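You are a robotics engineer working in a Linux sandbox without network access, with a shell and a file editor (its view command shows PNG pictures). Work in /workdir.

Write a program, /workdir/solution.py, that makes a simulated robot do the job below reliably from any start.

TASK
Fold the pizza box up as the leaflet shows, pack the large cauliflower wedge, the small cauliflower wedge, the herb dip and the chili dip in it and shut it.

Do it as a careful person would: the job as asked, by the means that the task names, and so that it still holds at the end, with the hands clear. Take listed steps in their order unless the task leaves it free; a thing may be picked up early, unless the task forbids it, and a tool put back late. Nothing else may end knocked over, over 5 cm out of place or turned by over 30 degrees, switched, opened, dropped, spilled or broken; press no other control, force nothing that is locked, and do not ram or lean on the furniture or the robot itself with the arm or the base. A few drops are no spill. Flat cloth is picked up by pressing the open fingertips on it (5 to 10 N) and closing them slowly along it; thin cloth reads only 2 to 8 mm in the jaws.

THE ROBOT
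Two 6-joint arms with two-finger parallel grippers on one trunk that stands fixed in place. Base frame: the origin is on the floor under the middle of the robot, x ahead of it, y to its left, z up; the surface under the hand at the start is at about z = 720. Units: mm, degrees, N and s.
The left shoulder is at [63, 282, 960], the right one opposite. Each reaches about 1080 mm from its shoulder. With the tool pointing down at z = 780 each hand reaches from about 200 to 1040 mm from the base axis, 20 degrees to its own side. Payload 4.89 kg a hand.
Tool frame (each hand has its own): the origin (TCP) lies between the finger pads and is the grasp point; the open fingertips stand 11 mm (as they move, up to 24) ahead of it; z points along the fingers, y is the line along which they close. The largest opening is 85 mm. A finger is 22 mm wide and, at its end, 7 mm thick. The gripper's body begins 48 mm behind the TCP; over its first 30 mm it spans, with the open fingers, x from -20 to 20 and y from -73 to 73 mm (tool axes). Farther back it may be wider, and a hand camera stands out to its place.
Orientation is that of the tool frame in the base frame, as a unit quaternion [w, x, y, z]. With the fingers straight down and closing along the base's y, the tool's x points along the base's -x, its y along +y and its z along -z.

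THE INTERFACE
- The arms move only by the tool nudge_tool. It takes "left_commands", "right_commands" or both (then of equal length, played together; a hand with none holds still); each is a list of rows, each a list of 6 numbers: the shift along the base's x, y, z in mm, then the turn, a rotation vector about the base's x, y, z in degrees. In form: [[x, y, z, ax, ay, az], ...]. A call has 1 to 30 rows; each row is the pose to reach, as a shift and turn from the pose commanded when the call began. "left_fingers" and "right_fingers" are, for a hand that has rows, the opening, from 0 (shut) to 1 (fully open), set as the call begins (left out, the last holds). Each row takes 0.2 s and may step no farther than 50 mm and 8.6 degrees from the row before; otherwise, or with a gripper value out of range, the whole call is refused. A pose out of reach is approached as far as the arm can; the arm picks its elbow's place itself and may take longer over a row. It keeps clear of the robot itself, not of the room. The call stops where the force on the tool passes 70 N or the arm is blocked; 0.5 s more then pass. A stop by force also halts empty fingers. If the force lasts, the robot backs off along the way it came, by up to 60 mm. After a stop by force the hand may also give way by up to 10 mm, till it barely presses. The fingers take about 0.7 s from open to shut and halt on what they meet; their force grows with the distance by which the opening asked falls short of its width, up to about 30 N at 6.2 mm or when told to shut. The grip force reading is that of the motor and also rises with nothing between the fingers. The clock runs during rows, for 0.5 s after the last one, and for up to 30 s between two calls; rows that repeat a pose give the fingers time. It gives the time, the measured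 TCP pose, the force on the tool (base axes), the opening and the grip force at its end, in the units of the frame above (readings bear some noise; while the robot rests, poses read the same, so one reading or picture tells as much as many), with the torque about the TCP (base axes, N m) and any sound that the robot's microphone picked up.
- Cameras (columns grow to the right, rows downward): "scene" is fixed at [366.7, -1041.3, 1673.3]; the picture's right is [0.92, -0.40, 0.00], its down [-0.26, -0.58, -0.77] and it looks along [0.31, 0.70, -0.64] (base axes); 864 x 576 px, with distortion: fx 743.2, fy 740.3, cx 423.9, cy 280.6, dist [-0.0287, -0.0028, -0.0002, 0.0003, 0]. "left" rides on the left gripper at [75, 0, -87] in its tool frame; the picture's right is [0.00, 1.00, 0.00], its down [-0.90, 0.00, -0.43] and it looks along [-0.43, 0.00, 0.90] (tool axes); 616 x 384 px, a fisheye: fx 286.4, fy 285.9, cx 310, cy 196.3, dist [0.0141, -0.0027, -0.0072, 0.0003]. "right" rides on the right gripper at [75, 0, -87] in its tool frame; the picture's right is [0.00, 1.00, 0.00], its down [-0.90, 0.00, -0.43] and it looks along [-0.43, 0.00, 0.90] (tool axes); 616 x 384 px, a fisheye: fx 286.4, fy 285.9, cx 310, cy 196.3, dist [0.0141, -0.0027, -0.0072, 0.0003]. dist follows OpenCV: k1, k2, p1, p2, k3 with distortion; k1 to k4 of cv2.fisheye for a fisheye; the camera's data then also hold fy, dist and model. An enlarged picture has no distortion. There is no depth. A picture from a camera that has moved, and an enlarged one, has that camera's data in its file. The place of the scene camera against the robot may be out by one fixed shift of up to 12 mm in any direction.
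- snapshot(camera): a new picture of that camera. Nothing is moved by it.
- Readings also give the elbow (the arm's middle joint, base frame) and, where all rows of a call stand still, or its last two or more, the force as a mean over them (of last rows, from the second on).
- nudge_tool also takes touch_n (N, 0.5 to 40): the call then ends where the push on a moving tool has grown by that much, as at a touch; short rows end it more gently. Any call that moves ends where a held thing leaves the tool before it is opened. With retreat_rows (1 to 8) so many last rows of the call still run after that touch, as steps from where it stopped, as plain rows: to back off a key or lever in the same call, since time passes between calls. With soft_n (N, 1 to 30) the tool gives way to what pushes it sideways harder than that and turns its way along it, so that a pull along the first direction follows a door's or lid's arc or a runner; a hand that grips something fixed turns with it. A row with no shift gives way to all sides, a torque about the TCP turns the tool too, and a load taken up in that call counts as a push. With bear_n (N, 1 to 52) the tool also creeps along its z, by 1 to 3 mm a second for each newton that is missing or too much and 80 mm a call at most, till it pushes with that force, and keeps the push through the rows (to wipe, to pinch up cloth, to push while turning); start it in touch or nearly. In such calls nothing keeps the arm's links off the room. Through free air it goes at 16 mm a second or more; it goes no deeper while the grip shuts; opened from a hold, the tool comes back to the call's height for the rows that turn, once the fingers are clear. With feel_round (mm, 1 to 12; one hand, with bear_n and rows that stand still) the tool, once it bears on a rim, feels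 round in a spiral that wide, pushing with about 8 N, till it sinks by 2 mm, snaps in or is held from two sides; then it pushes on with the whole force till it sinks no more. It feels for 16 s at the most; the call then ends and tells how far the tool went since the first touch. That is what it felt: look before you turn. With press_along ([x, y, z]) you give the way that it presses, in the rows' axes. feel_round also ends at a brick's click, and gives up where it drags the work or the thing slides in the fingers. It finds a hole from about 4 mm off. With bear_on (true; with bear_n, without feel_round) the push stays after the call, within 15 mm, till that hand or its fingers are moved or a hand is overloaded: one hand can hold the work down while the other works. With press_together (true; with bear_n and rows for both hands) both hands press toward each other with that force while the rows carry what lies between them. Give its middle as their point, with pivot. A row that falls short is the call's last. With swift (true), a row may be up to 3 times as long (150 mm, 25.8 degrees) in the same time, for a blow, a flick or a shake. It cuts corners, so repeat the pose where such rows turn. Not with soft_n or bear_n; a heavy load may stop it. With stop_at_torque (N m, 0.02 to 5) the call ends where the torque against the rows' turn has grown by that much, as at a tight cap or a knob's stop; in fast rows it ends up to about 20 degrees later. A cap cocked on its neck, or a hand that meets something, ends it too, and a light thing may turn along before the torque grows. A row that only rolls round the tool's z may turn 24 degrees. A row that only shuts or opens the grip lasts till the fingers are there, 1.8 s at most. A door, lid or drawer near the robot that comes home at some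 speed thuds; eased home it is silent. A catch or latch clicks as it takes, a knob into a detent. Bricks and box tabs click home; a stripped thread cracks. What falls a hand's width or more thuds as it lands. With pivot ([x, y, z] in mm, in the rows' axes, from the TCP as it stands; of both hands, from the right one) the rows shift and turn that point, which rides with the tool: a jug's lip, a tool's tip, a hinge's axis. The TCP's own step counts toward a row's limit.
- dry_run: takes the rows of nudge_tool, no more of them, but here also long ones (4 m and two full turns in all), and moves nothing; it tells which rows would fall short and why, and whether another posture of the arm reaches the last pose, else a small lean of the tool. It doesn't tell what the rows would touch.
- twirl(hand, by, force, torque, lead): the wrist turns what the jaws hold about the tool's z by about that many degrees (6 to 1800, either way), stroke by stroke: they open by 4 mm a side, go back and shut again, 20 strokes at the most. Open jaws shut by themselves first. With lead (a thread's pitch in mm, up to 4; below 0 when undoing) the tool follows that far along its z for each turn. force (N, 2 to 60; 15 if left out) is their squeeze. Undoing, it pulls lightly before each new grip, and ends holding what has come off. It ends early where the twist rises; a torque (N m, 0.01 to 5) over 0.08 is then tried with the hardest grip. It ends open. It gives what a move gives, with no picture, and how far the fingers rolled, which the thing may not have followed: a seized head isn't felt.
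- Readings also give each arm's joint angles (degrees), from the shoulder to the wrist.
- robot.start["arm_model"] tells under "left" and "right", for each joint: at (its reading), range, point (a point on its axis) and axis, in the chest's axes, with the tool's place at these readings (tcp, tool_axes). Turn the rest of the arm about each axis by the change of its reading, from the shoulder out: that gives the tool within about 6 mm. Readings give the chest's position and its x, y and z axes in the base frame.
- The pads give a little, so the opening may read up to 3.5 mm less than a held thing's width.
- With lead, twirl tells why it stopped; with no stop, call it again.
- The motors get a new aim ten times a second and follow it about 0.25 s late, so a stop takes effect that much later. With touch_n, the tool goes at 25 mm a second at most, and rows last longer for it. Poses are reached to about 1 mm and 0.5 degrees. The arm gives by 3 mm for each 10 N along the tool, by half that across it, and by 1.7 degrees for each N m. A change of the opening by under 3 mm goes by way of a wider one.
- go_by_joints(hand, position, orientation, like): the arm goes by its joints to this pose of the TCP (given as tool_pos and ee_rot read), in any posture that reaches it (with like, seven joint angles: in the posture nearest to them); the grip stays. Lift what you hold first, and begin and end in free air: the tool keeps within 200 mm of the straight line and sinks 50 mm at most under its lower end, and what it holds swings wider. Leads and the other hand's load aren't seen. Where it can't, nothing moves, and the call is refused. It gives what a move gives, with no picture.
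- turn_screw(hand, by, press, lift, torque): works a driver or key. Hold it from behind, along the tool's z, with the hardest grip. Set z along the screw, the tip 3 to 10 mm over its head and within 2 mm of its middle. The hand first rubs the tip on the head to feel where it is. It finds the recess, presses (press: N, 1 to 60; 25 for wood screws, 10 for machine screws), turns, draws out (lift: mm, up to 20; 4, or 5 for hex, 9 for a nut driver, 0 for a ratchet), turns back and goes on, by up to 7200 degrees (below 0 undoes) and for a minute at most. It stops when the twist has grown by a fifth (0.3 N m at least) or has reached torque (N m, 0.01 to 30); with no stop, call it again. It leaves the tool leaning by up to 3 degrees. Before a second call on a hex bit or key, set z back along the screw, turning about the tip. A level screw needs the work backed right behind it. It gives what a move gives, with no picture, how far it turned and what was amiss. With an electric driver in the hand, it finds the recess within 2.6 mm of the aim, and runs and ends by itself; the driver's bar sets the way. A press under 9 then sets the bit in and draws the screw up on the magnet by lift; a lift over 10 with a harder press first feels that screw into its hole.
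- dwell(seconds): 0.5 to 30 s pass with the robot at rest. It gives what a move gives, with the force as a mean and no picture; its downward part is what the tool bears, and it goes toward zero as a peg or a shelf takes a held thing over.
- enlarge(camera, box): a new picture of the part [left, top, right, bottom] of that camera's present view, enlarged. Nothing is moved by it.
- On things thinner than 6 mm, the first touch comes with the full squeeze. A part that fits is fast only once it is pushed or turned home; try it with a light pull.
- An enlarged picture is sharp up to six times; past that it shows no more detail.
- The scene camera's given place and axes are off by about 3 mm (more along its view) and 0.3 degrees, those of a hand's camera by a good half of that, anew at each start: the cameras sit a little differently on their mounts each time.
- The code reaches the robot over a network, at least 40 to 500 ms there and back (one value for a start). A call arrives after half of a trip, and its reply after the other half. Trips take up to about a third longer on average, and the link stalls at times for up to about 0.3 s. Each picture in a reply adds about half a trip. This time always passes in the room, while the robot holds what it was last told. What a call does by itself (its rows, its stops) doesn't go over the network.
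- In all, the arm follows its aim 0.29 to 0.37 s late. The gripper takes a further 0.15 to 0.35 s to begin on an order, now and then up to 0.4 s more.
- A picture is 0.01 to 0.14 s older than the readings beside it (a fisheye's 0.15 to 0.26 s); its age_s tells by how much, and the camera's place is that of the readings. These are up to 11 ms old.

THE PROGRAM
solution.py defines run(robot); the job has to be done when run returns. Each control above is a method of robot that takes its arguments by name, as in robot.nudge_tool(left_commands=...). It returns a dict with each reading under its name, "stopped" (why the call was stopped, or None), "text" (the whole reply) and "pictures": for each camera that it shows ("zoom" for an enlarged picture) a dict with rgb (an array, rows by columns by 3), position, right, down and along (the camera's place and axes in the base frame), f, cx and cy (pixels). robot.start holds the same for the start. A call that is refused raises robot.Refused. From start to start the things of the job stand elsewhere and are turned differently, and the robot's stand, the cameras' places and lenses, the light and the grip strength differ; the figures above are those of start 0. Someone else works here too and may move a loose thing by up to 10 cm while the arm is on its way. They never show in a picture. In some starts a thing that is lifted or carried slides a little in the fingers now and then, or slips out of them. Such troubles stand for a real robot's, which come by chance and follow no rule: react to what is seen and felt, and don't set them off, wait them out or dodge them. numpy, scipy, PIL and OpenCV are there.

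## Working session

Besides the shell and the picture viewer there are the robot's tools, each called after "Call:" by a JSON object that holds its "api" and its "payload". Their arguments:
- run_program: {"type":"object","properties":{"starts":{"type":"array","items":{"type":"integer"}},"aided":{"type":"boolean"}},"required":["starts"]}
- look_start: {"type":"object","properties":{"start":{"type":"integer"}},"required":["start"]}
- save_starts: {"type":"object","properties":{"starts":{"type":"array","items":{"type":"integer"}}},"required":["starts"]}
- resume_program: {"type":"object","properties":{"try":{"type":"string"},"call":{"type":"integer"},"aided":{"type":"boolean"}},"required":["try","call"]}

Start 0 reads:
t: 0.0
left_tool_pos: [600.1, 299.5, 1044.2]
left_ee_rot: [0.0, 0.0, 1.0, 0.0]
left_contact_force: [-0.3, -0.3, -0.6]
left_wrist_torque: [0.0, -0.02, 0.01]
left_finger_gap: 85.1
left_grasp_force: 0.0
left_joint angles: [-1.5, 7.6, 0.0, 96.4, 104.0, 90.0, -1.5]
left_elbow: [119.0, 413.7, 1379.6]
right_tool_pos: [538.1, -156.8, 1027.5]
right_ee_rot: [0.0, 0.0, 1.0, 0.0]
right_contact_force: [0.1, 0.1, 1.2]
right_wrist_torque: [0.0, -0.02, 0.0]
right_finger_gap: 85.2
right_grasp_force: 0.1
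right_joint angles: [14.6, 7.2, 0.0, 99.3, 106.6, 90.0, 14.7]
right_elbow: [108.0, -396.6, 1381.8]
chest position: [0.0, -0.1, 959.9]
chest axes: [[1.0, -0.0004, 0.0], [0.0004, 1.0, 0.0], [0.0, 0.0, 1.0]]
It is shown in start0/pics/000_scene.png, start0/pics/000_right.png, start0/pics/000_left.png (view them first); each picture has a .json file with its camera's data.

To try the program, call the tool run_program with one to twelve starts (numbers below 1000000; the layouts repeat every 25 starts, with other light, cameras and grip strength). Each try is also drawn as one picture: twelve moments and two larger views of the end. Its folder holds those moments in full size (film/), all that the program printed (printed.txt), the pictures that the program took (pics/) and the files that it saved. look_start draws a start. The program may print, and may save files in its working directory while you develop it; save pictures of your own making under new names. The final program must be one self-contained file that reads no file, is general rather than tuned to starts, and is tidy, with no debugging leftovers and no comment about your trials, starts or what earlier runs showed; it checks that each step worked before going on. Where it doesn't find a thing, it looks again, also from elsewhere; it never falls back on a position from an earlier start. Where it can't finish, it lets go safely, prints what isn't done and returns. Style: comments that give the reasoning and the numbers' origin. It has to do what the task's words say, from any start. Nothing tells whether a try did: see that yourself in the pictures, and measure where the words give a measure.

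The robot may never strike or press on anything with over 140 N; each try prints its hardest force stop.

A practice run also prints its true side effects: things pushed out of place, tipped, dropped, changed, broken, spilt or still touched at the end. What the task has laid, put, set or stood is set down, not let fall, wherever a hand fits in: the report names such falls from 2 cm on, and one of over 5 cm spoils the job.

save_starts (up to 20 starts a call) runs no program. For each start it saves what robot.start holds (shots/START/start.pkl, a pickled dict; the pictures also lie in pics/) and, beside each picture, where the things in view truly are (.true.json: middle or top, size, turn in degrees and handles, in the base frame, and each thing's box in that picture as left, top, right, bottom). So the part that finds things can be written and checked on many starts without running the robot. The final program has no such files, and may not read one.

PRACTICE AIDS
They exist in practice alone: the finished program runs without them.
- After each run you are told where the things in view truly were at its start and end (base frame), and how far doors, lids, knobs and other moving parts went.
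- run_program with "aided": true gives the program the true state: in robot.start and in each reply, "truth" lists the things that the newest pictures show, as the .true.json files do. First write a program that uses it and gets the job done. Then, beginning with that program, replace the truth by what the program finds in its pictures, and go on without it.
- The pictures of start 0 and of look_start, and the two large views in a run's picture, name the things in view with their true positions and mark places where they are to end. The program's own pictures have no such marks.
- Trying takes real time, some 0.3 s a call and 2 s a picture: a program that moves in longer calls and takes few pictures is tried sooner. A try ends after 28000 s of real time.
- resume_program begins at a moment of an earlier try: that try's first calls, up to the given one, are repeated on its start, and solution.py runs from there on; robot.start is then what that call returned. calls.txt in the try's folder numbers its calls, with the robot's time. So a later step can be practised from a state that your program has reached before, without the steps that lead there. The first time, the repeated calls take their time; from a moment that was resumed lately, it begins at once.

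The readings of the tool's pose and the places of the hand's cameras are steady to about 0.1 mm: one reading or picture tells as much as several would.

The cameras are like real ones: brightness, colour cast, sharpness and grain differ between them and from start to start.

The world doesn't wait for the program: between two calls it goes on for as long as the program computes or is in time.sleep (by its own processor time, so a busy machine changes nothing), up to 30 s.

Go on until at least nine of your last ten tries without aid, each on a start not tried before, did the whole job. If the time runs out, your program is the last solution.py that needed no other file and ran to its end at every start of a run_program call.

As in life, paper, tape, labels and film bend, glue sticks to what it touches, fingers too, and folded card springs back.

```bash
cd /workdir; ls -laR . | head -50; cat start0/pics/*.json; nproc; free -g; python3 -c "import cv2, numpy, scipy; print(cv2.__version__, numpy.__version__, scipy.__version__)"
```

```text
.:
total 16
drwxr-xr-x  4 agent agent 4096 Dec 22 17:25 .
drwxr-xr-x 22 root  root  4096 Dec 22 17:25 ..
drwxr-xr-x  2 agent agent 4096 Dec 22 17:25 pics
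drwxr-xr-x  3 agent agent 4096 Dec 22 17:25 start0

./pics:
total 8
drwxr-xr-x 2 agent agent 4096 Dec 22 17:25 .
drwxr-xr-x 4 agent agent 4096 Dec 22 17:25 ..

./start0:
total 12
drwxr-xr-x 3 agent agent 4096 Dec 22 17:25 .
drwxr-xr-x 4 agent agent 4096 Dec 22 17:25 ..
drwxr-xr-x 2 agent agent 4096 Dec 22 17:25 pics

./start0/pics:
total 1180
drwxr-xr-x 2 agent agent   4096 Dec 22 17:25 .
drwxr-xr-x 3 agent agent   4096 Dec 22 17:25 ..
-rw-r--r-- 1 agent agent    271 Jan  1  1970 000_left.json
-rw-r--r-- 1 agent agent 290584 Jan  1  1970 000_left.png
-rw-r--r-- 1 agent agent    273 Jan  1  1970 000_right.json
-rw-r--r-- 1 agent agent 300798 Jan  1  1970 000_right.png
-rw-r--r-- 1 agent agent    276 Jan  1  1970 000_scene.json
-rw-r--r-- 1 agent agent 593333 Jan  1  1970 000_scene.png
{"position": [525.2, 299.7, 1131.4], "right": [0.0013, 1.0, 0.0001], "down": [0.9029, -0.0012, 0.4299], "along": [0.4299, -0.0005, -0.9029], "f": 286.4, "cx": 310.0, "cy": 196.3, "fy": 285.9, "dist": [0.0141, -0.0027, -0.0072, 0.0003], "model": "fisheye", "age_s": 0.209}{"position": [463.0, -156.5, 1114.6], "right": [0.0011, 1.0, -0.0002], "down": [0.9029, -0.0009, 0.4299], "along": [0.4299, -0.0006, -0.9029], "f": 286.4, "cx": 310.0, "cy": 196.3, "fy": 285.9, "dist": [0.0141, -0.0027, -0.0072, 0.0003], "model": "fisheye", "age_s": 0.259}{"position": [366.7, -1041.3, 1673.3], "right": [0.916, -0.4013, 0.0], "down": [-0.2563, -0.585, -0.7695], "along": [0.3088, 0.7048, -0.6387], "f": 743.2, "cx": 423.9, "cy": 280.6, "fy": 740.3, "dist": [-0.0287, -0.0028, -0.0002, 0.0003, 0], "model": "radial", "age_s": 0.106}2
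               total        used        free      shared  buff/cache   available
Mem:               3           0           3           0           0           3
Swap:              0           0           0
4.12.0 2.3.5 1.16.1
```

View /workdir/start0/pics/000_scene.png

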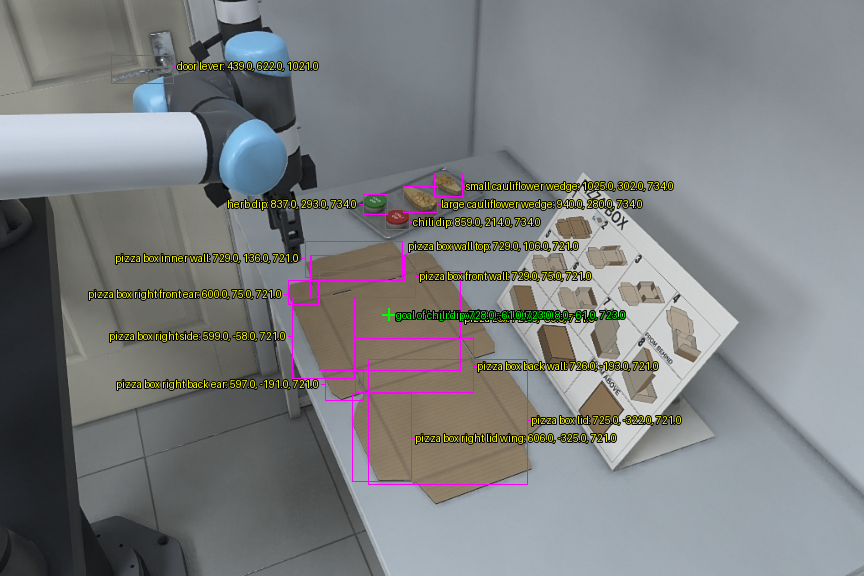

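View /workdir/start0/pics/000_right.png

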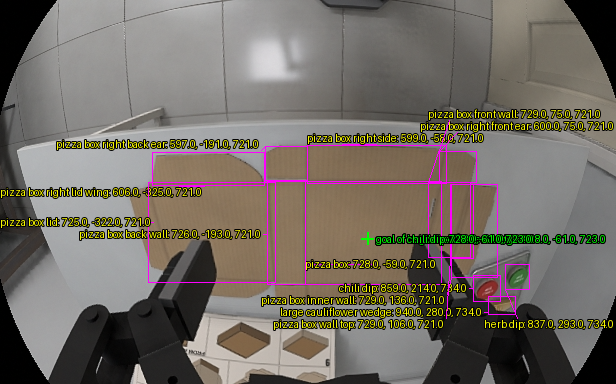

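View /workdir/start0/pics/000_left.png

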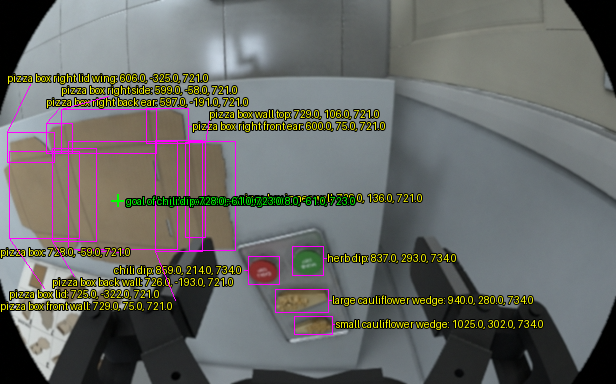

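Call:
{"api": "save_starts", "payload": {"starts": [0,1,2,3,4,5,6,7,8,9,10,11]}}

```text
shots/0: start.pkl, pics/000_scene.true.json, pics/000_right.true.json, pics/000_left.true.json
shots/1: start.pkl, pics/000_scene.true.json, pics/000_right.true.json, pics/000_left.true.json
shots/2: start.pkl, pics/000_scene.true.json, pics/000_right.true.json, pics/000_left.true.json
shots/3: start.pkl, pics/000_scene.true.json, pics/000_right.true.json, pics/000_left.true.json
shots/4: start.pkl, pics/000_scene.true.json, pics/000_right.true.json, pics/000_left.true.json
shots/5: start.pkl, pics/000_scene.true.json, pics/000_right.true.json, pics/000_left.true.json
shots/6: start.pkl, pics/000_scene.true.json, pics/000_right.true.json, pics/000_left.true.json
shots/7: start.pkl, pics/000_scene.true.json, pics/000_right.true.json, pics/000_left.true.json
shots/8: start.pkl, pics/000_scene.true.json, pics/000_right.true.json, pics/000_left.true.json
shots/9: start.pkl, pics/000_scene.true.json, pics/000_right.true.json, pics/000_left.true.json
shots/10: start.pkl, pics/000_scene.true.json, pics/000_right.true.json, pics/000_left.true.json
shots/11: start.pkl, pics/000_scene.true.json, pics/000_right.true.json, pics/000_left.true.json
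```

```bash
cd /workdir; ls -R shots | head -30; cat shots/0/pics/*scene.true.json; python3 -c "
import pickle
d=pickle.load(open('shots/0/start.pkl','rb'))
for k,v in d.items():
    if k!='pictures': print(k, v)
print({k:list(v.keys()) for k,v in d['pictures'].items()})
"
```

```text
shots:
0
1
10
11
2
3
4
5
6
7
8
9

shots/0:
pics
start.pkl

shots/0/pics:
000_left.json
000_left.png
000_left.true.json
000_right.json
000_right.png
000_right.true.json
000_scene.json
000_scene.png
000_scene.true.json

shots/1:
{"time_s": 0.0, "things": [{"name": "pizza box", "centre": [728.0, -59.0, 721.0], "size": [203.0, 213.0, 3.0], "yaw": 179.0, "tilt": 0, "foot_top_z": [720.0, 723.0], "box": [319, 271, 460, 370]}, {"name": "large cauliflower wedge", "centre": [940.0, 280.0, 734.0], "size": [107.0, 54.0, 20.0], "yaw": -74.0, "tilt": 0, "foot_top_z": [724.0, 743.0], "box": [403, 186, 437, 212]}, {"name": "pizza box inside", "top": [728.0, -61.0, 723.0], "size": [176.0, 176.0], "yaw": 179.0}, {"name": "small cauliflower wedge", "centre": [1025.0, 302.0, 734.0], "size": [84.0, 42.0, 20.0], "yaw": 106.0, "tilt": 0, "foot_top_z": [724.0, 743.0], "box": [434, 173, 462, 196]}, {"name": "herb dip", "centre": [837.0, 293.0, 734.0], "size": [52.0, 52.0, 21.0], "yaw": -74.0, "tilt": 0, "foot_top_z": [724.0, 745.0], "box": [363, 194, 387, 214]}, {"name": "chili dip", "centre": [859.0, 214.0, 734.0], "size": [52.0, 52.0, 21.0], "yaw": -74.0, "tilt": 0, "foot_top_z": [724.0, 745.0], "box": [385, 209, 409, 229]}, {"name": "pizza box right back ear", "centre": [597.0, -191.0, 721.0], "handles": [[601.0, -213.0, 721.0]], "moves": "turns", "axis": [-1.0, 0.01, 0.0], "pivot": [597.0, -161.0, 721.0], "now": 0.0, "shut_open": [90.0, 0.0], "box": [325, 369, 363, 400]}, {"name": "pizza box right side", "centre":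 [599.0, -58.0, 721.0], "moves": "turns", "axis": [0.01, 1.0, 0.0], "pivot": [626.0, -58.0, 721.0], "now": 0.0, "shut_open": [90.0, 0.0], "box": [292, 297, 354, 378]}, {"name": "pizza box right lid wing", "centre": [606.0, -325.0, 721.0], "handles": [[589.0, -338.0, 721.0]], "moves": "turns", "axis": [0.01, 1.0, 0.0], "pivot": [628.0, -322.0, 721.0], "now": 0.0, "shut_open": [90.0, 0.0], "box": [352, 393, 411, 481]}, {"name": "door lever", "centre": [439.0, 622.0, 1021.0], "handles": [[408.0, 544.0, 1022.0]], "moves": "turns", "axis": [0.0, -1.0, 0.0], "pivot": [478.0, 602.0, 1020.0], "now": -0.0, "shut_open": [0.0, 40.0], "box": [111, 55, 173, 83]}, {"name": "pizza box back wall", "centre": [726.0, -193.0, 721.0], "moves": "turns", "axis": [-1.0, 0.01, 0.0], "pivot": [727.0, -166.0, 721.0], "now": -0.0, "shut_open": [90.0, 0.0], "box": [355, 338, 473, 392]}, {"name": "pizza box inner wall", "centre": [729.0, 136.0, 721.0], "handles": [[730.0, 156.0, 721.0]], "moves": "turns", "axis": [1.0, -0.01, 0.0], "pivot": [729.0, 109.0, 721.0], "now": 0.0, "shut_open": [90.0, 0.0], "box": [305, 241, 402, 277]}, {"name": "pizza box right front ear", "centre": [600.0, 75.0, 721.0], "handles": [[604.0, 97.0, 721.0]], "moves": "turns", "axis": [1.0, -0.01, 0.0], "pivot": [599.0, 45.0, 721.0], "now": -0.0, "shut_open": [90.0, 0.0], "box": [288, 280, 318, 304]}, {"name": "pizza box lid", "centre": [725.0, -322.0, 721.0], "moves": "turns", "axis": [-1.0, 0.01, 0.0], "pivot": [726.0, -221.0, 721.0], "now": 0.0, "shut_open": [90.0, 0.0], "box": [368, 359, 527, 484]}, {"name": "pizza box wall top", "centre": [729.0, 106.0, 721.0], "moves": "turns", "axis": [1.0, -0.01, 0.0], "pivot": [729.0, 102.0, 721.0], "now": -0.0, "shut_open": [90.0, 0.0], "box": [311, 255, 404, 280]}, {"name": "pizza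 box front wall", "centre": [729.0, 75.0, 721.0], "moves": "turns", "axis": [1.0, -0.01, 0.0], "pivot": [729.0, 47.0, 721.0], "now": -0.0, "shut_open": [90.0, 0.0], "box": [310, 255, 415, 297]}]}stopped None
text t: 0.0
left_tool_pos: [600.1, 299.5, 1044.2]
left_ee_rot: [0.0, 0.0, 1.0, 0.0]
left_contact_force: [-0.3, -0.3, -0.6]
left_wrist_torque: [0.0, -0.02, 0.01]
left_finger_gap: 85.1
left_grasp_force: 0.0
left_joint angles: [-1.5, 7.6, 0.0, 96.4, 104.0, 90.0, -1.5]
left_elbow: [119.0, 413.7, 1379.6]
right_tool_pos: [538.1, -156.8, 1027.5]
right_ee_rot: [0.0, 0.0, 1.0, 0.0]
right_contact_force: [0.1, 0.1, 1.2]
right_wrist_torque: [0.0, -0.02, 0.0]
right_finger_gap: 85.2
right_grasp_force: 0.1
right_joint angles: [14.6, 7.2, 0.0, 99.3, 106.6, 90.0, 14.7]
right_elbow: [108.0, -396.6, 1381.8]
chest position: [0.0, -0.1, 959.9]
chest axes: [[1.0, -0.0004, 0.0], [0.0004, 1.0, 0.0], [0.0, 0.0, 1.0]]
t 0.0
left_tool_pos [600.1, 299.5, 1044.2]
left_ee_rot [0.0, 0.0, 1.0, 0.0]
left_contact_force [-0.3, -0.3, -0.6]
left_wrist_torque [0.0, -0.02, 0.01]
left_finger_gap 85.1
left_grasp_force 0.0
left_joint angles [-1.5, 7.6, 0.0, 96.4, 104.0, 90.0, -1.5]
left_elbow [119.0, 413.7, 1379.6]
right_tool_pos [538.1, -156.8, 1027.5]
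right_ee_rot [0.0, 0.0, 1.0, 0.0]
right_contact_force [0.1, 0.1, 1.2]
right_wrist_torque [0.0, -0.02, 0.0]
right_finger_gap 85.2
right_grasp_force 0.1
right_joint angles [14.6, 7.2, 0.0, 99.3, 106.6, 90.0, 14.7]
right_elbow [108.0, -396.6, 1381.8]
chest position [0.0, -0.1, 959.9]
chest axes [[1.0, -0.0004, 0.0], [0.0004, 1.0, 0.0], [0.0, 0.0, 1.0]]
arm_model {'left': {'at': [-1.45, 7.62, 0.0, 96.38, 104.01, 90.0, -1.47], 'range': [[-170.0, 170.0], [-95.0, 112.0], [0.0, 0.0], [2.0, 164.0], [-66.0, 273.0], [-170.0, 170.0], [-175.0, 175.0]], 'point': [[60.0, 420.0, 0.0], [63.5, 282.0, 0.0], [63.5, 282.0, 0.0], [116.6, 414.4, 421.2], [496.8, 424.1, 326.4], [500.0, 297.1, 326.4], [600.0, 299.6, 226.4]], 'axis': [[0.0, 0.0, -1.0], [-0.0253, 0.9997, 0.0], [0.0, 0.0, 0.0], [-0.0253, 0.9997, 0.0], [0.0253, -0.9997, 0.0], [0.9997, 0.0253, 0.0], [0.0, 0.0, 1.0]], 'slides': [False, False, False, False, False, False, False], 'tcp': [600.0, 299.6, 84.3], 'tool_axes': [[-1.0, 0.0004, 0.0], [0.0004, 1.0, 0.0], [0.0, 0.0, -1.0]]}, 'right': {'at': [14.64, 7.24, 0.0, 99.34, 106.59, 89.99, 14.66], 'range': [[-170.0, 170.0], [-95.0, 112.0], [0.0, 0.0], [2.0, 164.0], [-66.0, 273.0], [-170.0, 170.0], [-175.0, 175.0]], 'point': [[60.0, -420.0, 0.0], [25.1, -286.5, 0.0], [25.1, -286.5, 0.0], [110.1, -399.7, 421.6], [473.6, -304.8, 309.7], [441.5, -181.9, 309.7], [538.2, -156.6, 209.7]], 'axis': [[0.0, 0.0, 1.0], [-0.2527, 0.9675, 0.0], [0.0, 0.0, 0.0], [-0.2527, 0.9675, 0.0], [0.2527, -0.9675, 0.0], [-0.9675, -0.2527, -0.0001], [0.0, 0.0002, -1.0]], 'slides': [False, False, False, False, False, False, False], 'tcp': [538.2, -156.6, 67.7], 'tool_axes': [[-1.0, 0.0004, 0.0], [0.0004, 1.0, 0.0002], [0.0, 0.0002, -1.0]]}}
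{'scene': ['position', 'right', 'down', 'along', 'f', 'cx', 'cy', 'fy', 'dist', 'model', 'age_s', 'rgb'], 'right': ['position', 'right', 'down', 'along', 'f', 'cx', 'cy', 'fy', 'dist', 'model', 'age_s', 'rgb'], 'left': ['position', 'right', 'down', 'along', 'f', 'cx', 'cy', 'fy', 'dist', 'model', 'age_s', 'rgb']}
```

```bash
cd /workdir; python3 -c "
import cv2, numpy as np, json
ims=[cv2.resize(cv2.imread(f'shots/{i}/pics/000_scene.png'),(648,432)) for i in range(12)]
cv2.imwrite('pics/m1.png', np.vstack([np.hstack(ims[r*3:r*3+3]) for r in range(4)]))
for i in range(12):
    seen={}
    for c in ['scene','left','right']:
        for t in json.load(open(f'shots/{i}/pics/000_{c}.true.json'))['things']:
            seen[t['name']]=t
    print(i, json.load(open(f'shots/{i}/pics/000_scene.json'))['position'])
    for n,t in seen.items():
        if 'size' in t: print('   ',n,t.get('centre',t.get('top')),t['size'],t['yaw'])
"
cat > solution.py <<'E'
def run(robot):
    r = robot.enlarge(camera="scene", box=[490,160,750,480])
    r = robot.enlarge(camera="scene", box=[490,170,660,320])
    r = robot.enlarge(camera="scene", box=[580,230,750,400])
    r = robot.enlarge(camera="scene", box=[500,300,680,470])
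    r = robot.enlarge(camera="scene", box=[280,220,500,400])
    print(r["text"])
E
```

```text
0 [366.7, -1041.3, 1673.3]
    pizza box [728.0, -59.0, 721.0] [203.0, 213.0, 3.0] 179.0
    large cauliflower wedge [940.0, 280.0, 734.0] [107.0, 54.0, 20.0] -74.0
    pizza box inside [728.0, -61.0, 723.0] [176.0, 176.0] 179.0
    small cauliflower wedge [1025.0, 302.0, 734.0] [84.0, 42.0, 20.0] 106.0
    herb dip [837.0, 293.0, 734.0] [52.0, 52.0, 21.0] -74.0
    chili dip [859.0, 214.0, 734.0] [52.0, 52.0, 21.0] -74.0
1 [301.5, -710.1, 1398.8]
    pizza box [736.0, -64.0, 721.0] [203.0, 213.0, 3.0] 175.0
    large cauliflower wedge [775.0, 293.0, 734.0] [107.0, 54.0, 20.0] -76.0
    pizza box inside [736.0, -66.0, 723.0] [176.0, 176.0] 175.0
    small cauliflower wedge [861.0, 312.0, 734.0] [84.0, 42.0, 20.0] 104.0
    herb dip [673.0, 309.0, 734.0] [52.0, 52.0, 21.0] -76.0
    chili dip [693.0, 229.0, 734.0] [52.0, 52.0, 21.0] -76.0
    small sheet pan [770.0, 291.0, 725.0] [155.0, 290.0, 10.0] -76.0
2 [621.9, -869.3, 1327.8]
    pizza box [724.0, -69.0, 721.0] [203.0, 213.0, 3.0] -180.0
    large cauliflower wedge [861.0, 253.0, 734.0] [107.0, 54.0, 20.0] 82.0
    pizza box inside [724.0, -70.0, 723.0] [176.0, 176.0] -180.0
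    small cauliflower wedge [774.0, 267.0, 734.0] [84.0, 42.0, 20.0] -98.0
    herb dip [949.0, 201.0, 734.0] [52.0, 52.0, 21.0] 82.0
    chili dip [961.0, 282.0, 734.0] [52.0, 52.0, 21.0] 82.0
3 [-3.4, -1277.0, 1822.7]
    pizza box [728.0, -89.0, 721.0] [203.0, 213.0, 3.0] 177.0
    large cauliflower wedge [822.0, 237.0, 734.0] [107.0, 54.0, 20.0] -94.0
    pizza box inside [728.0, -91.0, 723.0] [176.0, 176.0] 177.0
    small cauliflower wedge [910.0, 229.0, 734.0] [84.0, 42.0, 20.0] 86.0
    herb dip [730.0, 283.0, 734.0] [52.0, 52.0, 21.0] -94.0
    chili dip [724.0, 201.0, 734.0] [52.0, 52.0, 21.0] -94.0
4 [368.0, -1050.8, 1522.7]
    pizza box [739.0, -22.0, 721.0] [203.0, 213.0, 3.0] -175.0
    large cauliflower wedge [879.0, 301.0, 734.0] [107.0, 54.0, 20.0] 70.0
    pizza box inside [739.0, -24.0, 723.0] [176.0, 176.0] -175.0
    small cauliflower wedge [797.0, 332.0, 734.0] [84.0, 42.0, 20.0] -110.0
    herb dip [955.0, 231.0, 734.0] [52.0, 52.0, 21.0] 70.0
    chili dip [983.0, 309.0, 734.0] [52.0, 52.0, 21.0] 70.0
5 [20.8, -1229.1, 1879.4]
    pizza box [741.0, -101.0, 721.0] [203.0, 213.0, 3.0] -176.0
    large cauliflower wedge [821.0, 223.0, 734.0] [107.0, 54.0, 20.0] -95.0
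    pizza box inside [741.0, -103.0, 723.0] [176.0, 176.0] -176.0
    small cauliflower wedge [909.0, 215.0, 734.0] [84.0, 42.0, 20.0] 85.0
    herb dip [730.0, 271.0, 734.0] [52.0, 52.0, 21.0] -95.0
    chili dip [723.0, 189.0, 734.0] [52.0, 52.0, 21.0] -95.0
    small sheet pan [816.0, 223.0, 725.0] [155.0, 290.0, 10.0] -95.0
6 [560.6, 471.3, 1562.8]
    pizza box [736.0, -89.0, 721.0] [203.0, 213.0, 3.0] 173.0
    large cauliflower wedge [830.0, 229.0, 734.0] [107.0, 54.0, 20.0] -89.0
    pizza box inside [736.0, -91.0, 723.0] [176.0, 176.0] 173.0
    small cauliflower wedge [918.0, 229.0, 734.0] [84.0, 42.0, 20.0] 91.0
    herb dip [734.0, 267.0, 734.0] [52.0, 52.0, 21.0] -89.0
    chili dip [736.0, 185.0, 734.0] [52.0, 52.0, 21.0] -89.0
7 [393.9, 415.1, 1627.2]
    pizza box [800.0, -81.0, 721.0] [203.0, 213.0, 3.0] 164.0
    large cauliflower wedge [888.0, 281.0, 734.0] [107.0, 54.0, 20.0] -76.0
    pizza box inside [799.0, -83.0, 723.0] [176.0, 176.0] 164.0
    small cauliflower wedge [974.0, 300.0, 734.0] [84.0, 42.0, 20.0] 104.0
    herb dip [786.0, 297.0, 734.0] [52.0, 52.0, 21.0] -76.0
    chili dip [805.0, 217.0, 734.0] [52.0, 52.0, 21.0] -76.0
8 [338.0, -626.0, 1339.5]
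    pizza box [807.0, 50.0, 721.0] [203.0, 213.0, 3.0] 164.0
    large cauliflower wedge [875.0, 363.0, 734.0] [107.0, 54.0, 20.0] 87.0
    pizza box inside [807.0, 48.0, 723.0] [176.0, 176.0] 164.0
    small cauliflower wedge [787.0, 369.0, 734.0] [84.0, 42.0, 20.0] -93.0
    herb dip [968.0, 319.0, 734.0] [52.0, 52.0, 21.0] 87.0
    chili dip [972.0, 400.0, 734.0] [52.0, 52.0, 21.0] 87.0
    small sheet pan [880.0, 364.0, 725.0] [155.0, 290.0, 10.0] 87.0
9 [493.9, -523.4, 1623.2]
    pizza box [789.0, -66.0, 721.0] [203.0, 213.0, 3.0] 180.0
    large cauliflower wedge [777.0, 268.0, 734.0] [107.0, 54.0, 20.0] -93.0
    pizza box inside [789.0, -67.0, 723.0] [176.0, 176.0] 180.0
    small cauliflower wedge [864.0, 261.0, 734.0] [84.0, 42.0, 20.0] 87.0
    herb dip [684.0, 312.0, 734.0] [52.0, 52.0, 21.0] -93.0
    chili dip [680.0, 230.0, 734.0] [52.0, 52.0, 21.0] -93.0
    small sheet pan [772.0, 267.0, 725.0] [155.0, 290.0, 10.0] -93.0
10 [573.3, -789.2, 1469.7]
    pizza box [738.0, -92.0, 721.0] [203.0, 213.0, 3.0] -170.0
    large cauliflower wedge [829.0, 287.0, 734.0] [107.0, 54.0, 20.0] -71.0
    pizza box inside [738.0, -93.0, 723.0] [176.0, 176.0] -170.0
    small cauliflower wedge [913.0, 313.0, 734.0] [84.0, 42.0, 20.0] 109.0
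    herb dip [726.0, 294.0, 734.0] [52.0, 52.0, 21.0] -71.0
    chili dip [752.0, 216.0, 734.0] [52.0, 52.0, 21.0] -71.0
    small sheet pan [825.0, 284.0, 725.0] [155.0, 290.0, 10.0] -71.0
11 [226.4, -660.3, 1909.9]
    pizza box [819.0, -53.0, 721.0] [203.0, 213.0, 3.0] 169.0
    large cauliflower wedge [825.0, 292.0, 734.0] [107.0, 54.0, 20.0] -96.0
    pizza box inside [819.0, -54.0, 723.0] [176.0, 176.0] 169.0
    small cauliflower wedge [912.0, 280.0, 734.0] [84.0, 42.0, 20.0] 84.0
    herb dip [735.0, 342.0, 734.0] [52.0, 52.0, 21.0] -96.0
    chili dip [726.0, 261.0, 734.0] [52.0, 52.0, 21.0] -96.0
    small sheet pan [820.0, 291.0, 725.0] [155.0, 290.0, 10.0] -96.0
```

View /workdir/pics/m1.png

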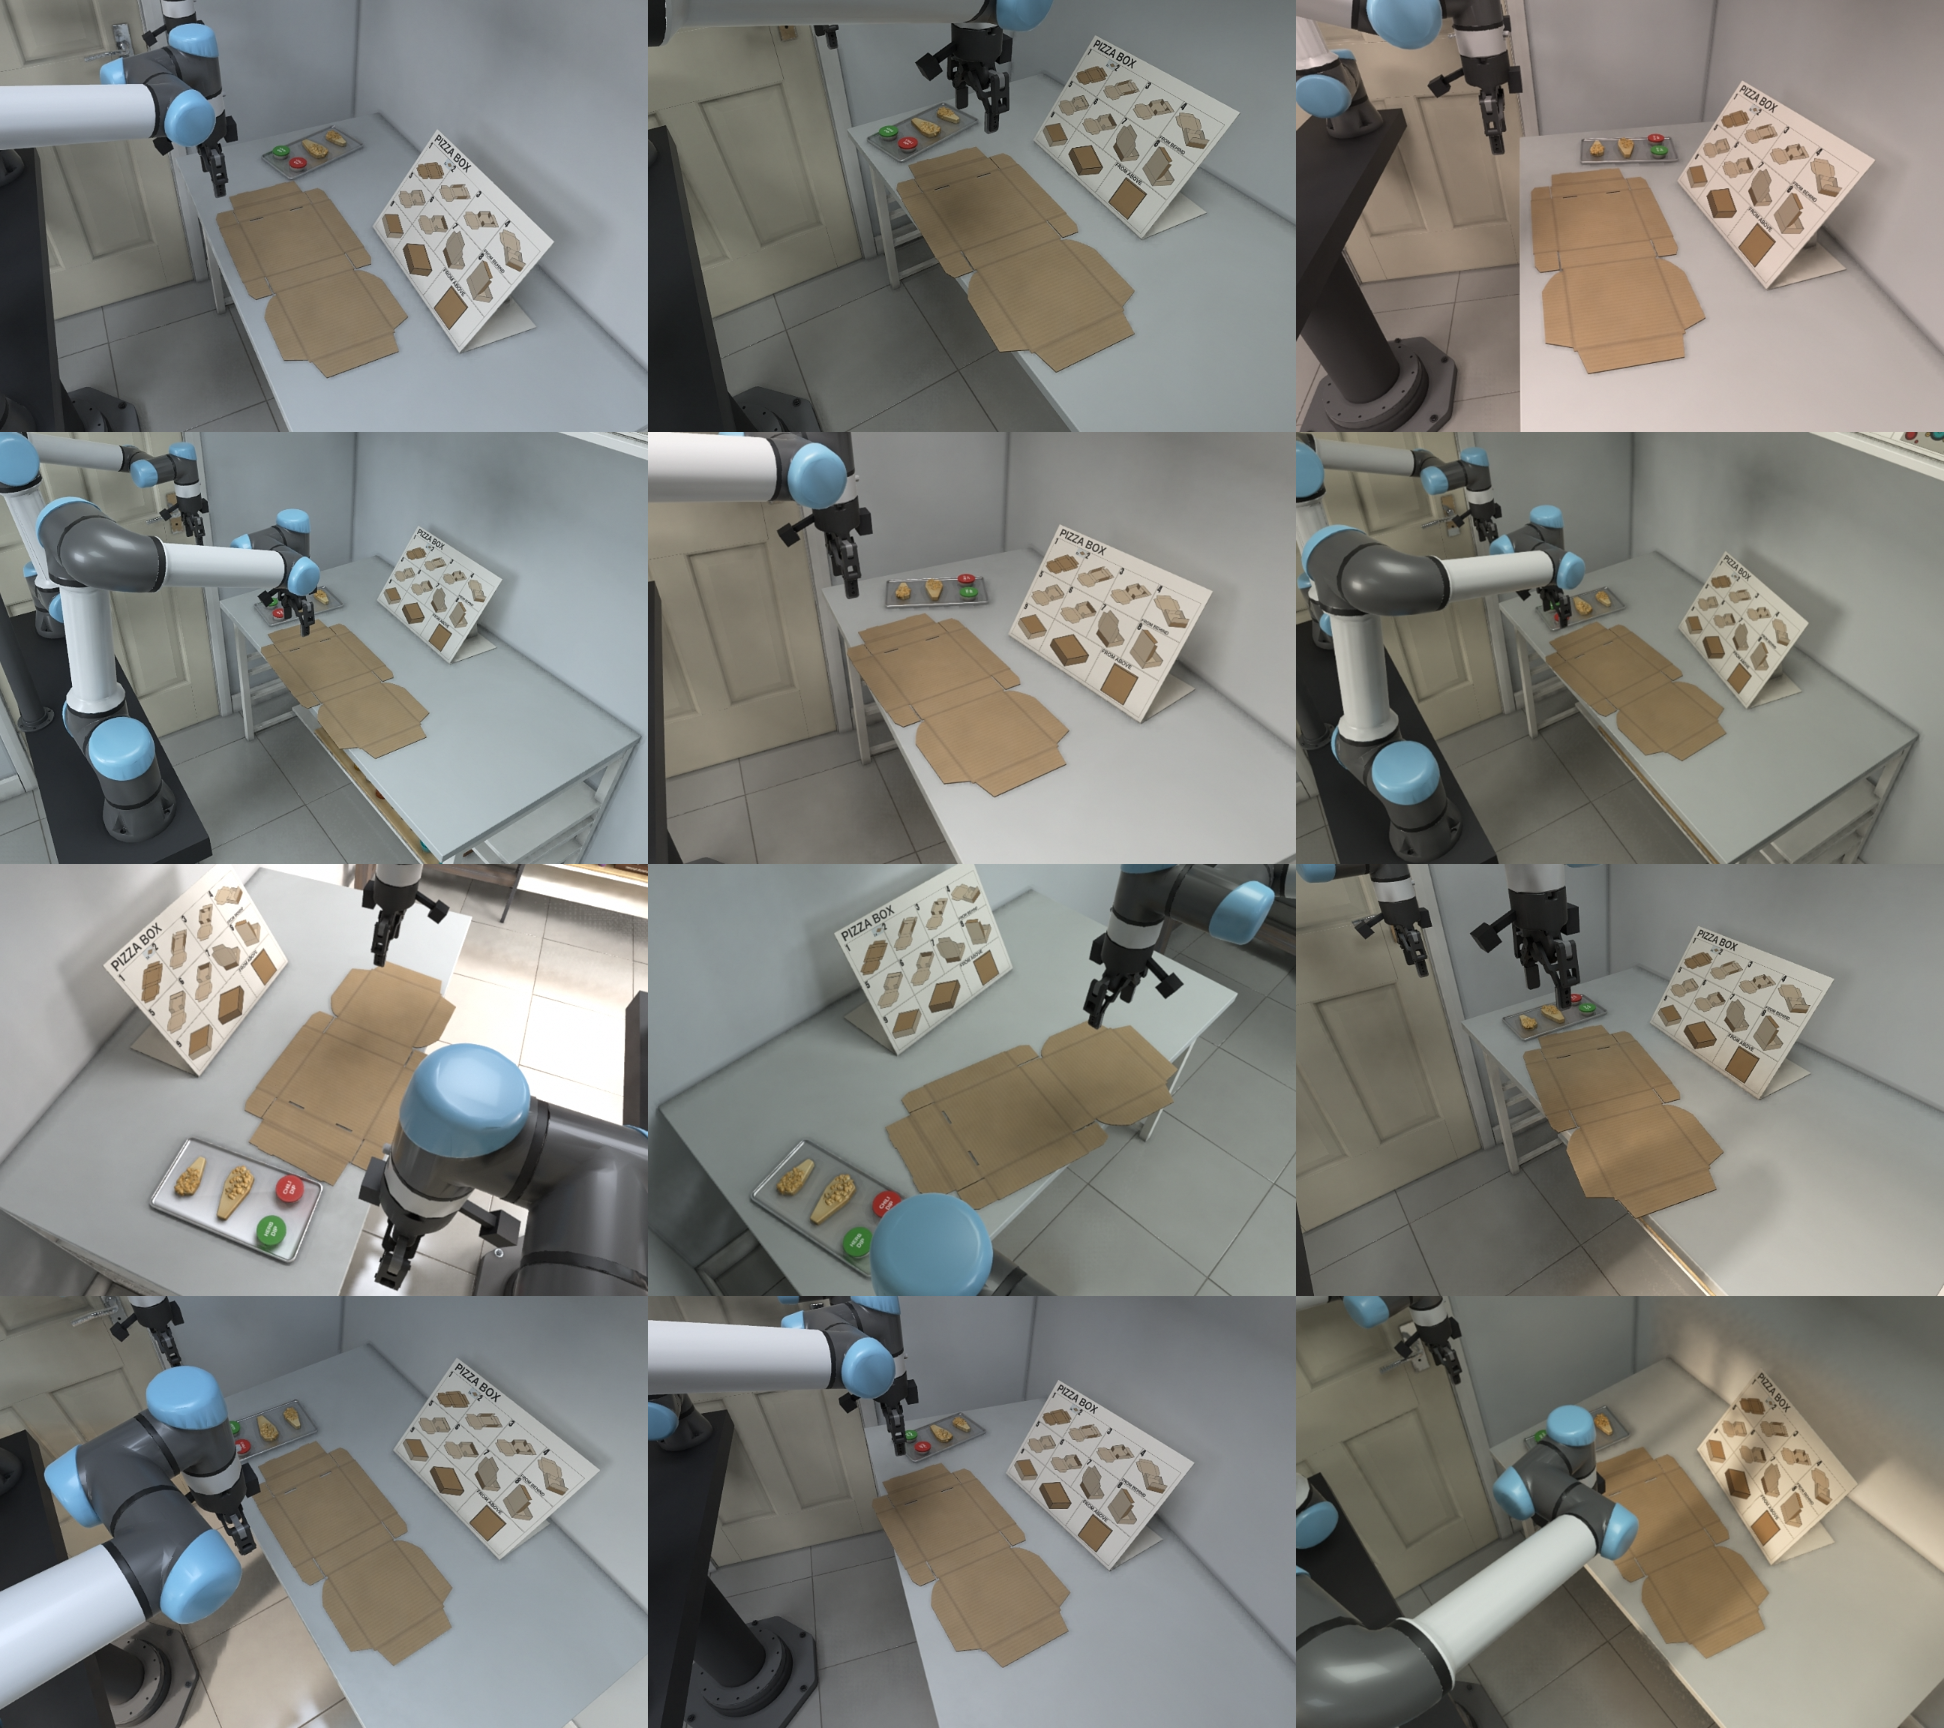

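```bash
cd /workdir; cat > solution.py <<'E'
def run(robot):
    r = robot.enlarge(camera="scene", box=[470,110,760,400])
    for b in ([510,130,630,220],[600,150,720,240],[640,170,760,260],[480,180,600,270],[560,200,680,290],[620,220,740,310],[480,220,600,310],[520,260,640,350],[580,280,700,370]):
        r = robot.enlarge(camera="scene", box=b)
    r = robot.enlarge(camera="scene", box=[250,230,560,500])
    print(r["text"])
E
```

```text
(no output)
```

Call:
{"api": "run_program", "payload": {"starts": [4]}}

```text
start 4: the program ran to its end; ended at 4 s after 11 calls; force stops 0; side effects: none; picture: runs/002_start4/film.png
truly, at the start (base frame, mm): pizza box middle [739.0, -22.0, 721.0], turned -175.0 degrees; large cauliflower wedge middle [879.0, 301.0, 734.0], turned 70.0 degrees; pizza box inside top [739.0, -24.0, 723.0], turned -175.0 degrees; small cauliflower wedge middle [797.0, 332.0, 734.0], turned -110.0 degrees; herb dip middle [955.0, 231.0, 734.0], turned 70.0 degrees; chili dip middle [983.0, 309.0, 734.0], turned 70.0 degrees; door lever middle [489.0, 672.0, 1021.0], turned to -0.0 degrees (shut 0.0, open 40.0); pizza box right back ear middle [622.0, -166.0, 721.0], turned to 0.0 degrees (shut 90.0, open 0.0); pizza box right side middle [610.0, -34.0, 721.0], turned to 0.0 degrees (shut 90.0, open 0.0); pizza box right lid wing middle [645.0, -299.0, 721.0], turned to 0.0 degrees (shut 90.0, open 0.0); pizza box back wall middle [751.0, -156.0, 721.0], turned to -0.0 degrees (shut 90.0, open 0.0); pizza box inner wall middle [721.0, 172.0, 721.0], turned to 0.0 degrees (shut 90.0, open 0.0); pizza box right front ear middle [598.0, 98.0, 721.0], turned to -0.0 degrees (shut 90.0, open 0.0); pizza box lid middle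 [763.0, -285.0, 721.0], turned to 0.0 degrees (shut 90.0, open 0.0); pizza box wall top middle [724.0, 142.0, 721.0], turned to -0.0 degrees (shut 90.0, open 0.0); pizza box front wall middle [726.0, 111.0, 721.0], turned to -0.0 degrees (shut 90.0, open 0.0)
truly, at the end (base frame, mm): pizza box middle [739.0, -22.0, 721.0], turned -175.0 degrees; large cauliflower wedge middle [879.0, 301.0, 734.0], turned 70.0 degrees; pizza box inside top [739.0, -24.0, 723.0], turned -175.0 degrees; small cauliflower wedge middle [797.0, 332.0, 734.0], turned -110.0 degrees; herb dip middle [955.0, 231.0, 734.0], turned 70.0 degrees; chili dip middle [983.0, 309.0, 734.0], turned 70.0 degrees; door lever middle [489.0, 672.0, 1021.0], turned to -0.0 degrees (shut 0.0, open 40.0); pizza box right back ear middle [622.0, -166.0, 721.0], turned to 0.0 degrees (shut 90.0, open 0.0); pizza box right side middle [610.0, -34.0, 721.0], turned to 0.0 degrees (shut 90.0, open 0.0); pizza box right lid wing middle [645.0, -299.0, 721.0], turned to 0.0 degrees (shut 90.0, open 0.0); pizza box back wall middle [751.0, -156.0, 721.0], turned to -0.0 degrees (shut 90.0, open 0.0); pizza box inner wall middle [721.0, 172.0, 721.0], turned to 0.0 degrees (shut 90.0, open 0.0); pizza box right front ear middle [598.0, 98.0, 721.0], turned to -0.0 degrees (shut 90.0, open 0.0); pizza box lid middle [763.0, -285.0, 721.0], turned to 0.0 degrees (shut 90.0, open 0.0); pizza box wall top middle [724.0, 142.0, 721.0], turned to -0.0 degrees (shut 90.0, open 0.0); pizza box front wall middle [726.0, 111.0, 721.0], turned to -0.0 degrees (shut 90.0, open 0.0)
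truly, parts that move: door lever turns from 0 (shut) to 40 (open) degrees: -0 at the start, -0 to -0 on the way, -0 at the end; pizza box right back ear turns from 90 (shut) to 0 (open) degrees: 0 at the start, 0 to 0 on the way, 0 at the end; pizza box right side turns from 90 (shut) to 0 (open) degrees: 0 at the start, 0 to 0 on the way, 0 at the end; pizza box right lid wing turns from 90 (shut) to 0 (open) degrees: 0 at the start, 0 to 0 on the way, 0 at the end; pizza box back wall turns from 90 (shut) to 0 (open) degrees: -0 at the start, -0 to -0 on the way, -0 at the end; pizza box inner wall turns from 90 (shut) to 0 (open) degrees: 0 at the start, 0 to 0 on the way, 0 at the end; pizza box right front ear turns from 90 (shut) to 0 (open) degrees: -0 at the start, -0 to -0 on the way, -0 at the end; pizza box lid turns from 90 (shut) to 0 (open) degrees: 0 at the start, 0 to 0 on the way, 0 at the end
2.12 times; it has an f, cx and cy of its own
```

```bash
cd /workdir; ls -R runs/002_start4; cat runs/002_start4/calls.txt; python3 -c "
import cv2,glob
for f in sorted(glob.glob('runs/002_start4/pics/*.png')): print(f, cv2.imread(f).shape)"
```

```text
runs/002_start4:
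calls.txt
film
film.png
pics
printed.txt
solution.py

runs/002_start4/film:
00_0s.png
01_0s.png
02_0s.png
03_0s.png
04_0s.png
05_0s.png
06_4s.png
07_4s.png
08_4s.png
09_4s.png
10_4s.png
11_4s.png

runs/002_start4/pics:
000_left.json
000_left.png
000_right.json
000_right.png
000_scene.json
000_scene.png
001_zoom.json
001_zoom.png
002_zoom.json
002_zoom.png
003_zoom.json
003_zoom.png
004_zoom.json
004_zoom.png
005_zoom.json
005_zoom.png
006_zoom.json
006_zoom.png
007_zoom.json
007_zoom.png
008_zoom.json
008_zoom.png
009_zoom.json
009_zoom.png
010_zoom.json
010_zoom.png
011_zoom.json
011_zoom.png
1 0.1 s enlarge
2 0.5 s enlarge
3 0.8 s enlarge
4 1.1 s enlarge
5 1.4 s enlarge
6 1.7 s enlarge
7 2.0 s enlarge
8 2.3 s enlarge
9 2.7 s enlarge
10 3.0 s enlarge
11 3.3 s enlarge
runs/002_start4/pics/000_left.png (384, 616, 3)
runs/002_start4/pics/000_right.png (384, 616, 3)
runs/002_start4/pics/000_scene.png (576, 864, 3)
runs/002_start4/pics/001_zoom.png (576, 864, 3)
runs/002_start4/pics/002_zoom.png (576, 864, 3)
runs/002_start4/pics/003_zoom.png (576, 864, 3)
runs/002_start4/pics/004_zoom.png (576, 864, 3)
runs/002_start4/pics/005_zoom.png (576, 864, 3)
runs/002_start4/pics/006_zoom.png (576, 864, 3)
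runs/002_start4/pics/007_zoom.png (576, 864, 3)
runs/002_start4/pics/008_zoom.png (576, 864, 3)
runs/002_start4/pics/009_zoom.png (576, 864, 3)
runs/002_start4/pics/010_zoom.png (576, 864, 3)
runs/002_start4/pics/011_zoom.png (576, 864, 3)
```

```bash
cd /workdir; python3 -c "
import cv2,numpy as np
ims=[cv2.imread(f'runs/002_start4/pics/{i:03d}_zoom.png') for i in range(1,12)]
cv2.imwrite('pics/l1.png', np.vstack([np.hstack(ims[0:2]),np.hstack(ims[2:4])]))
cv2.imwrite('pics/l2.png', np.vstack([np.hstack(ims[4:6]),np.hstack(ims[6:8])]))
cv2.imwrite('pics/l3.png', np.vstack([np.hstack(ims[8:10]),np.hstack([ims[10],ims[10]*0])]))
"
```

```text
(no output)
```

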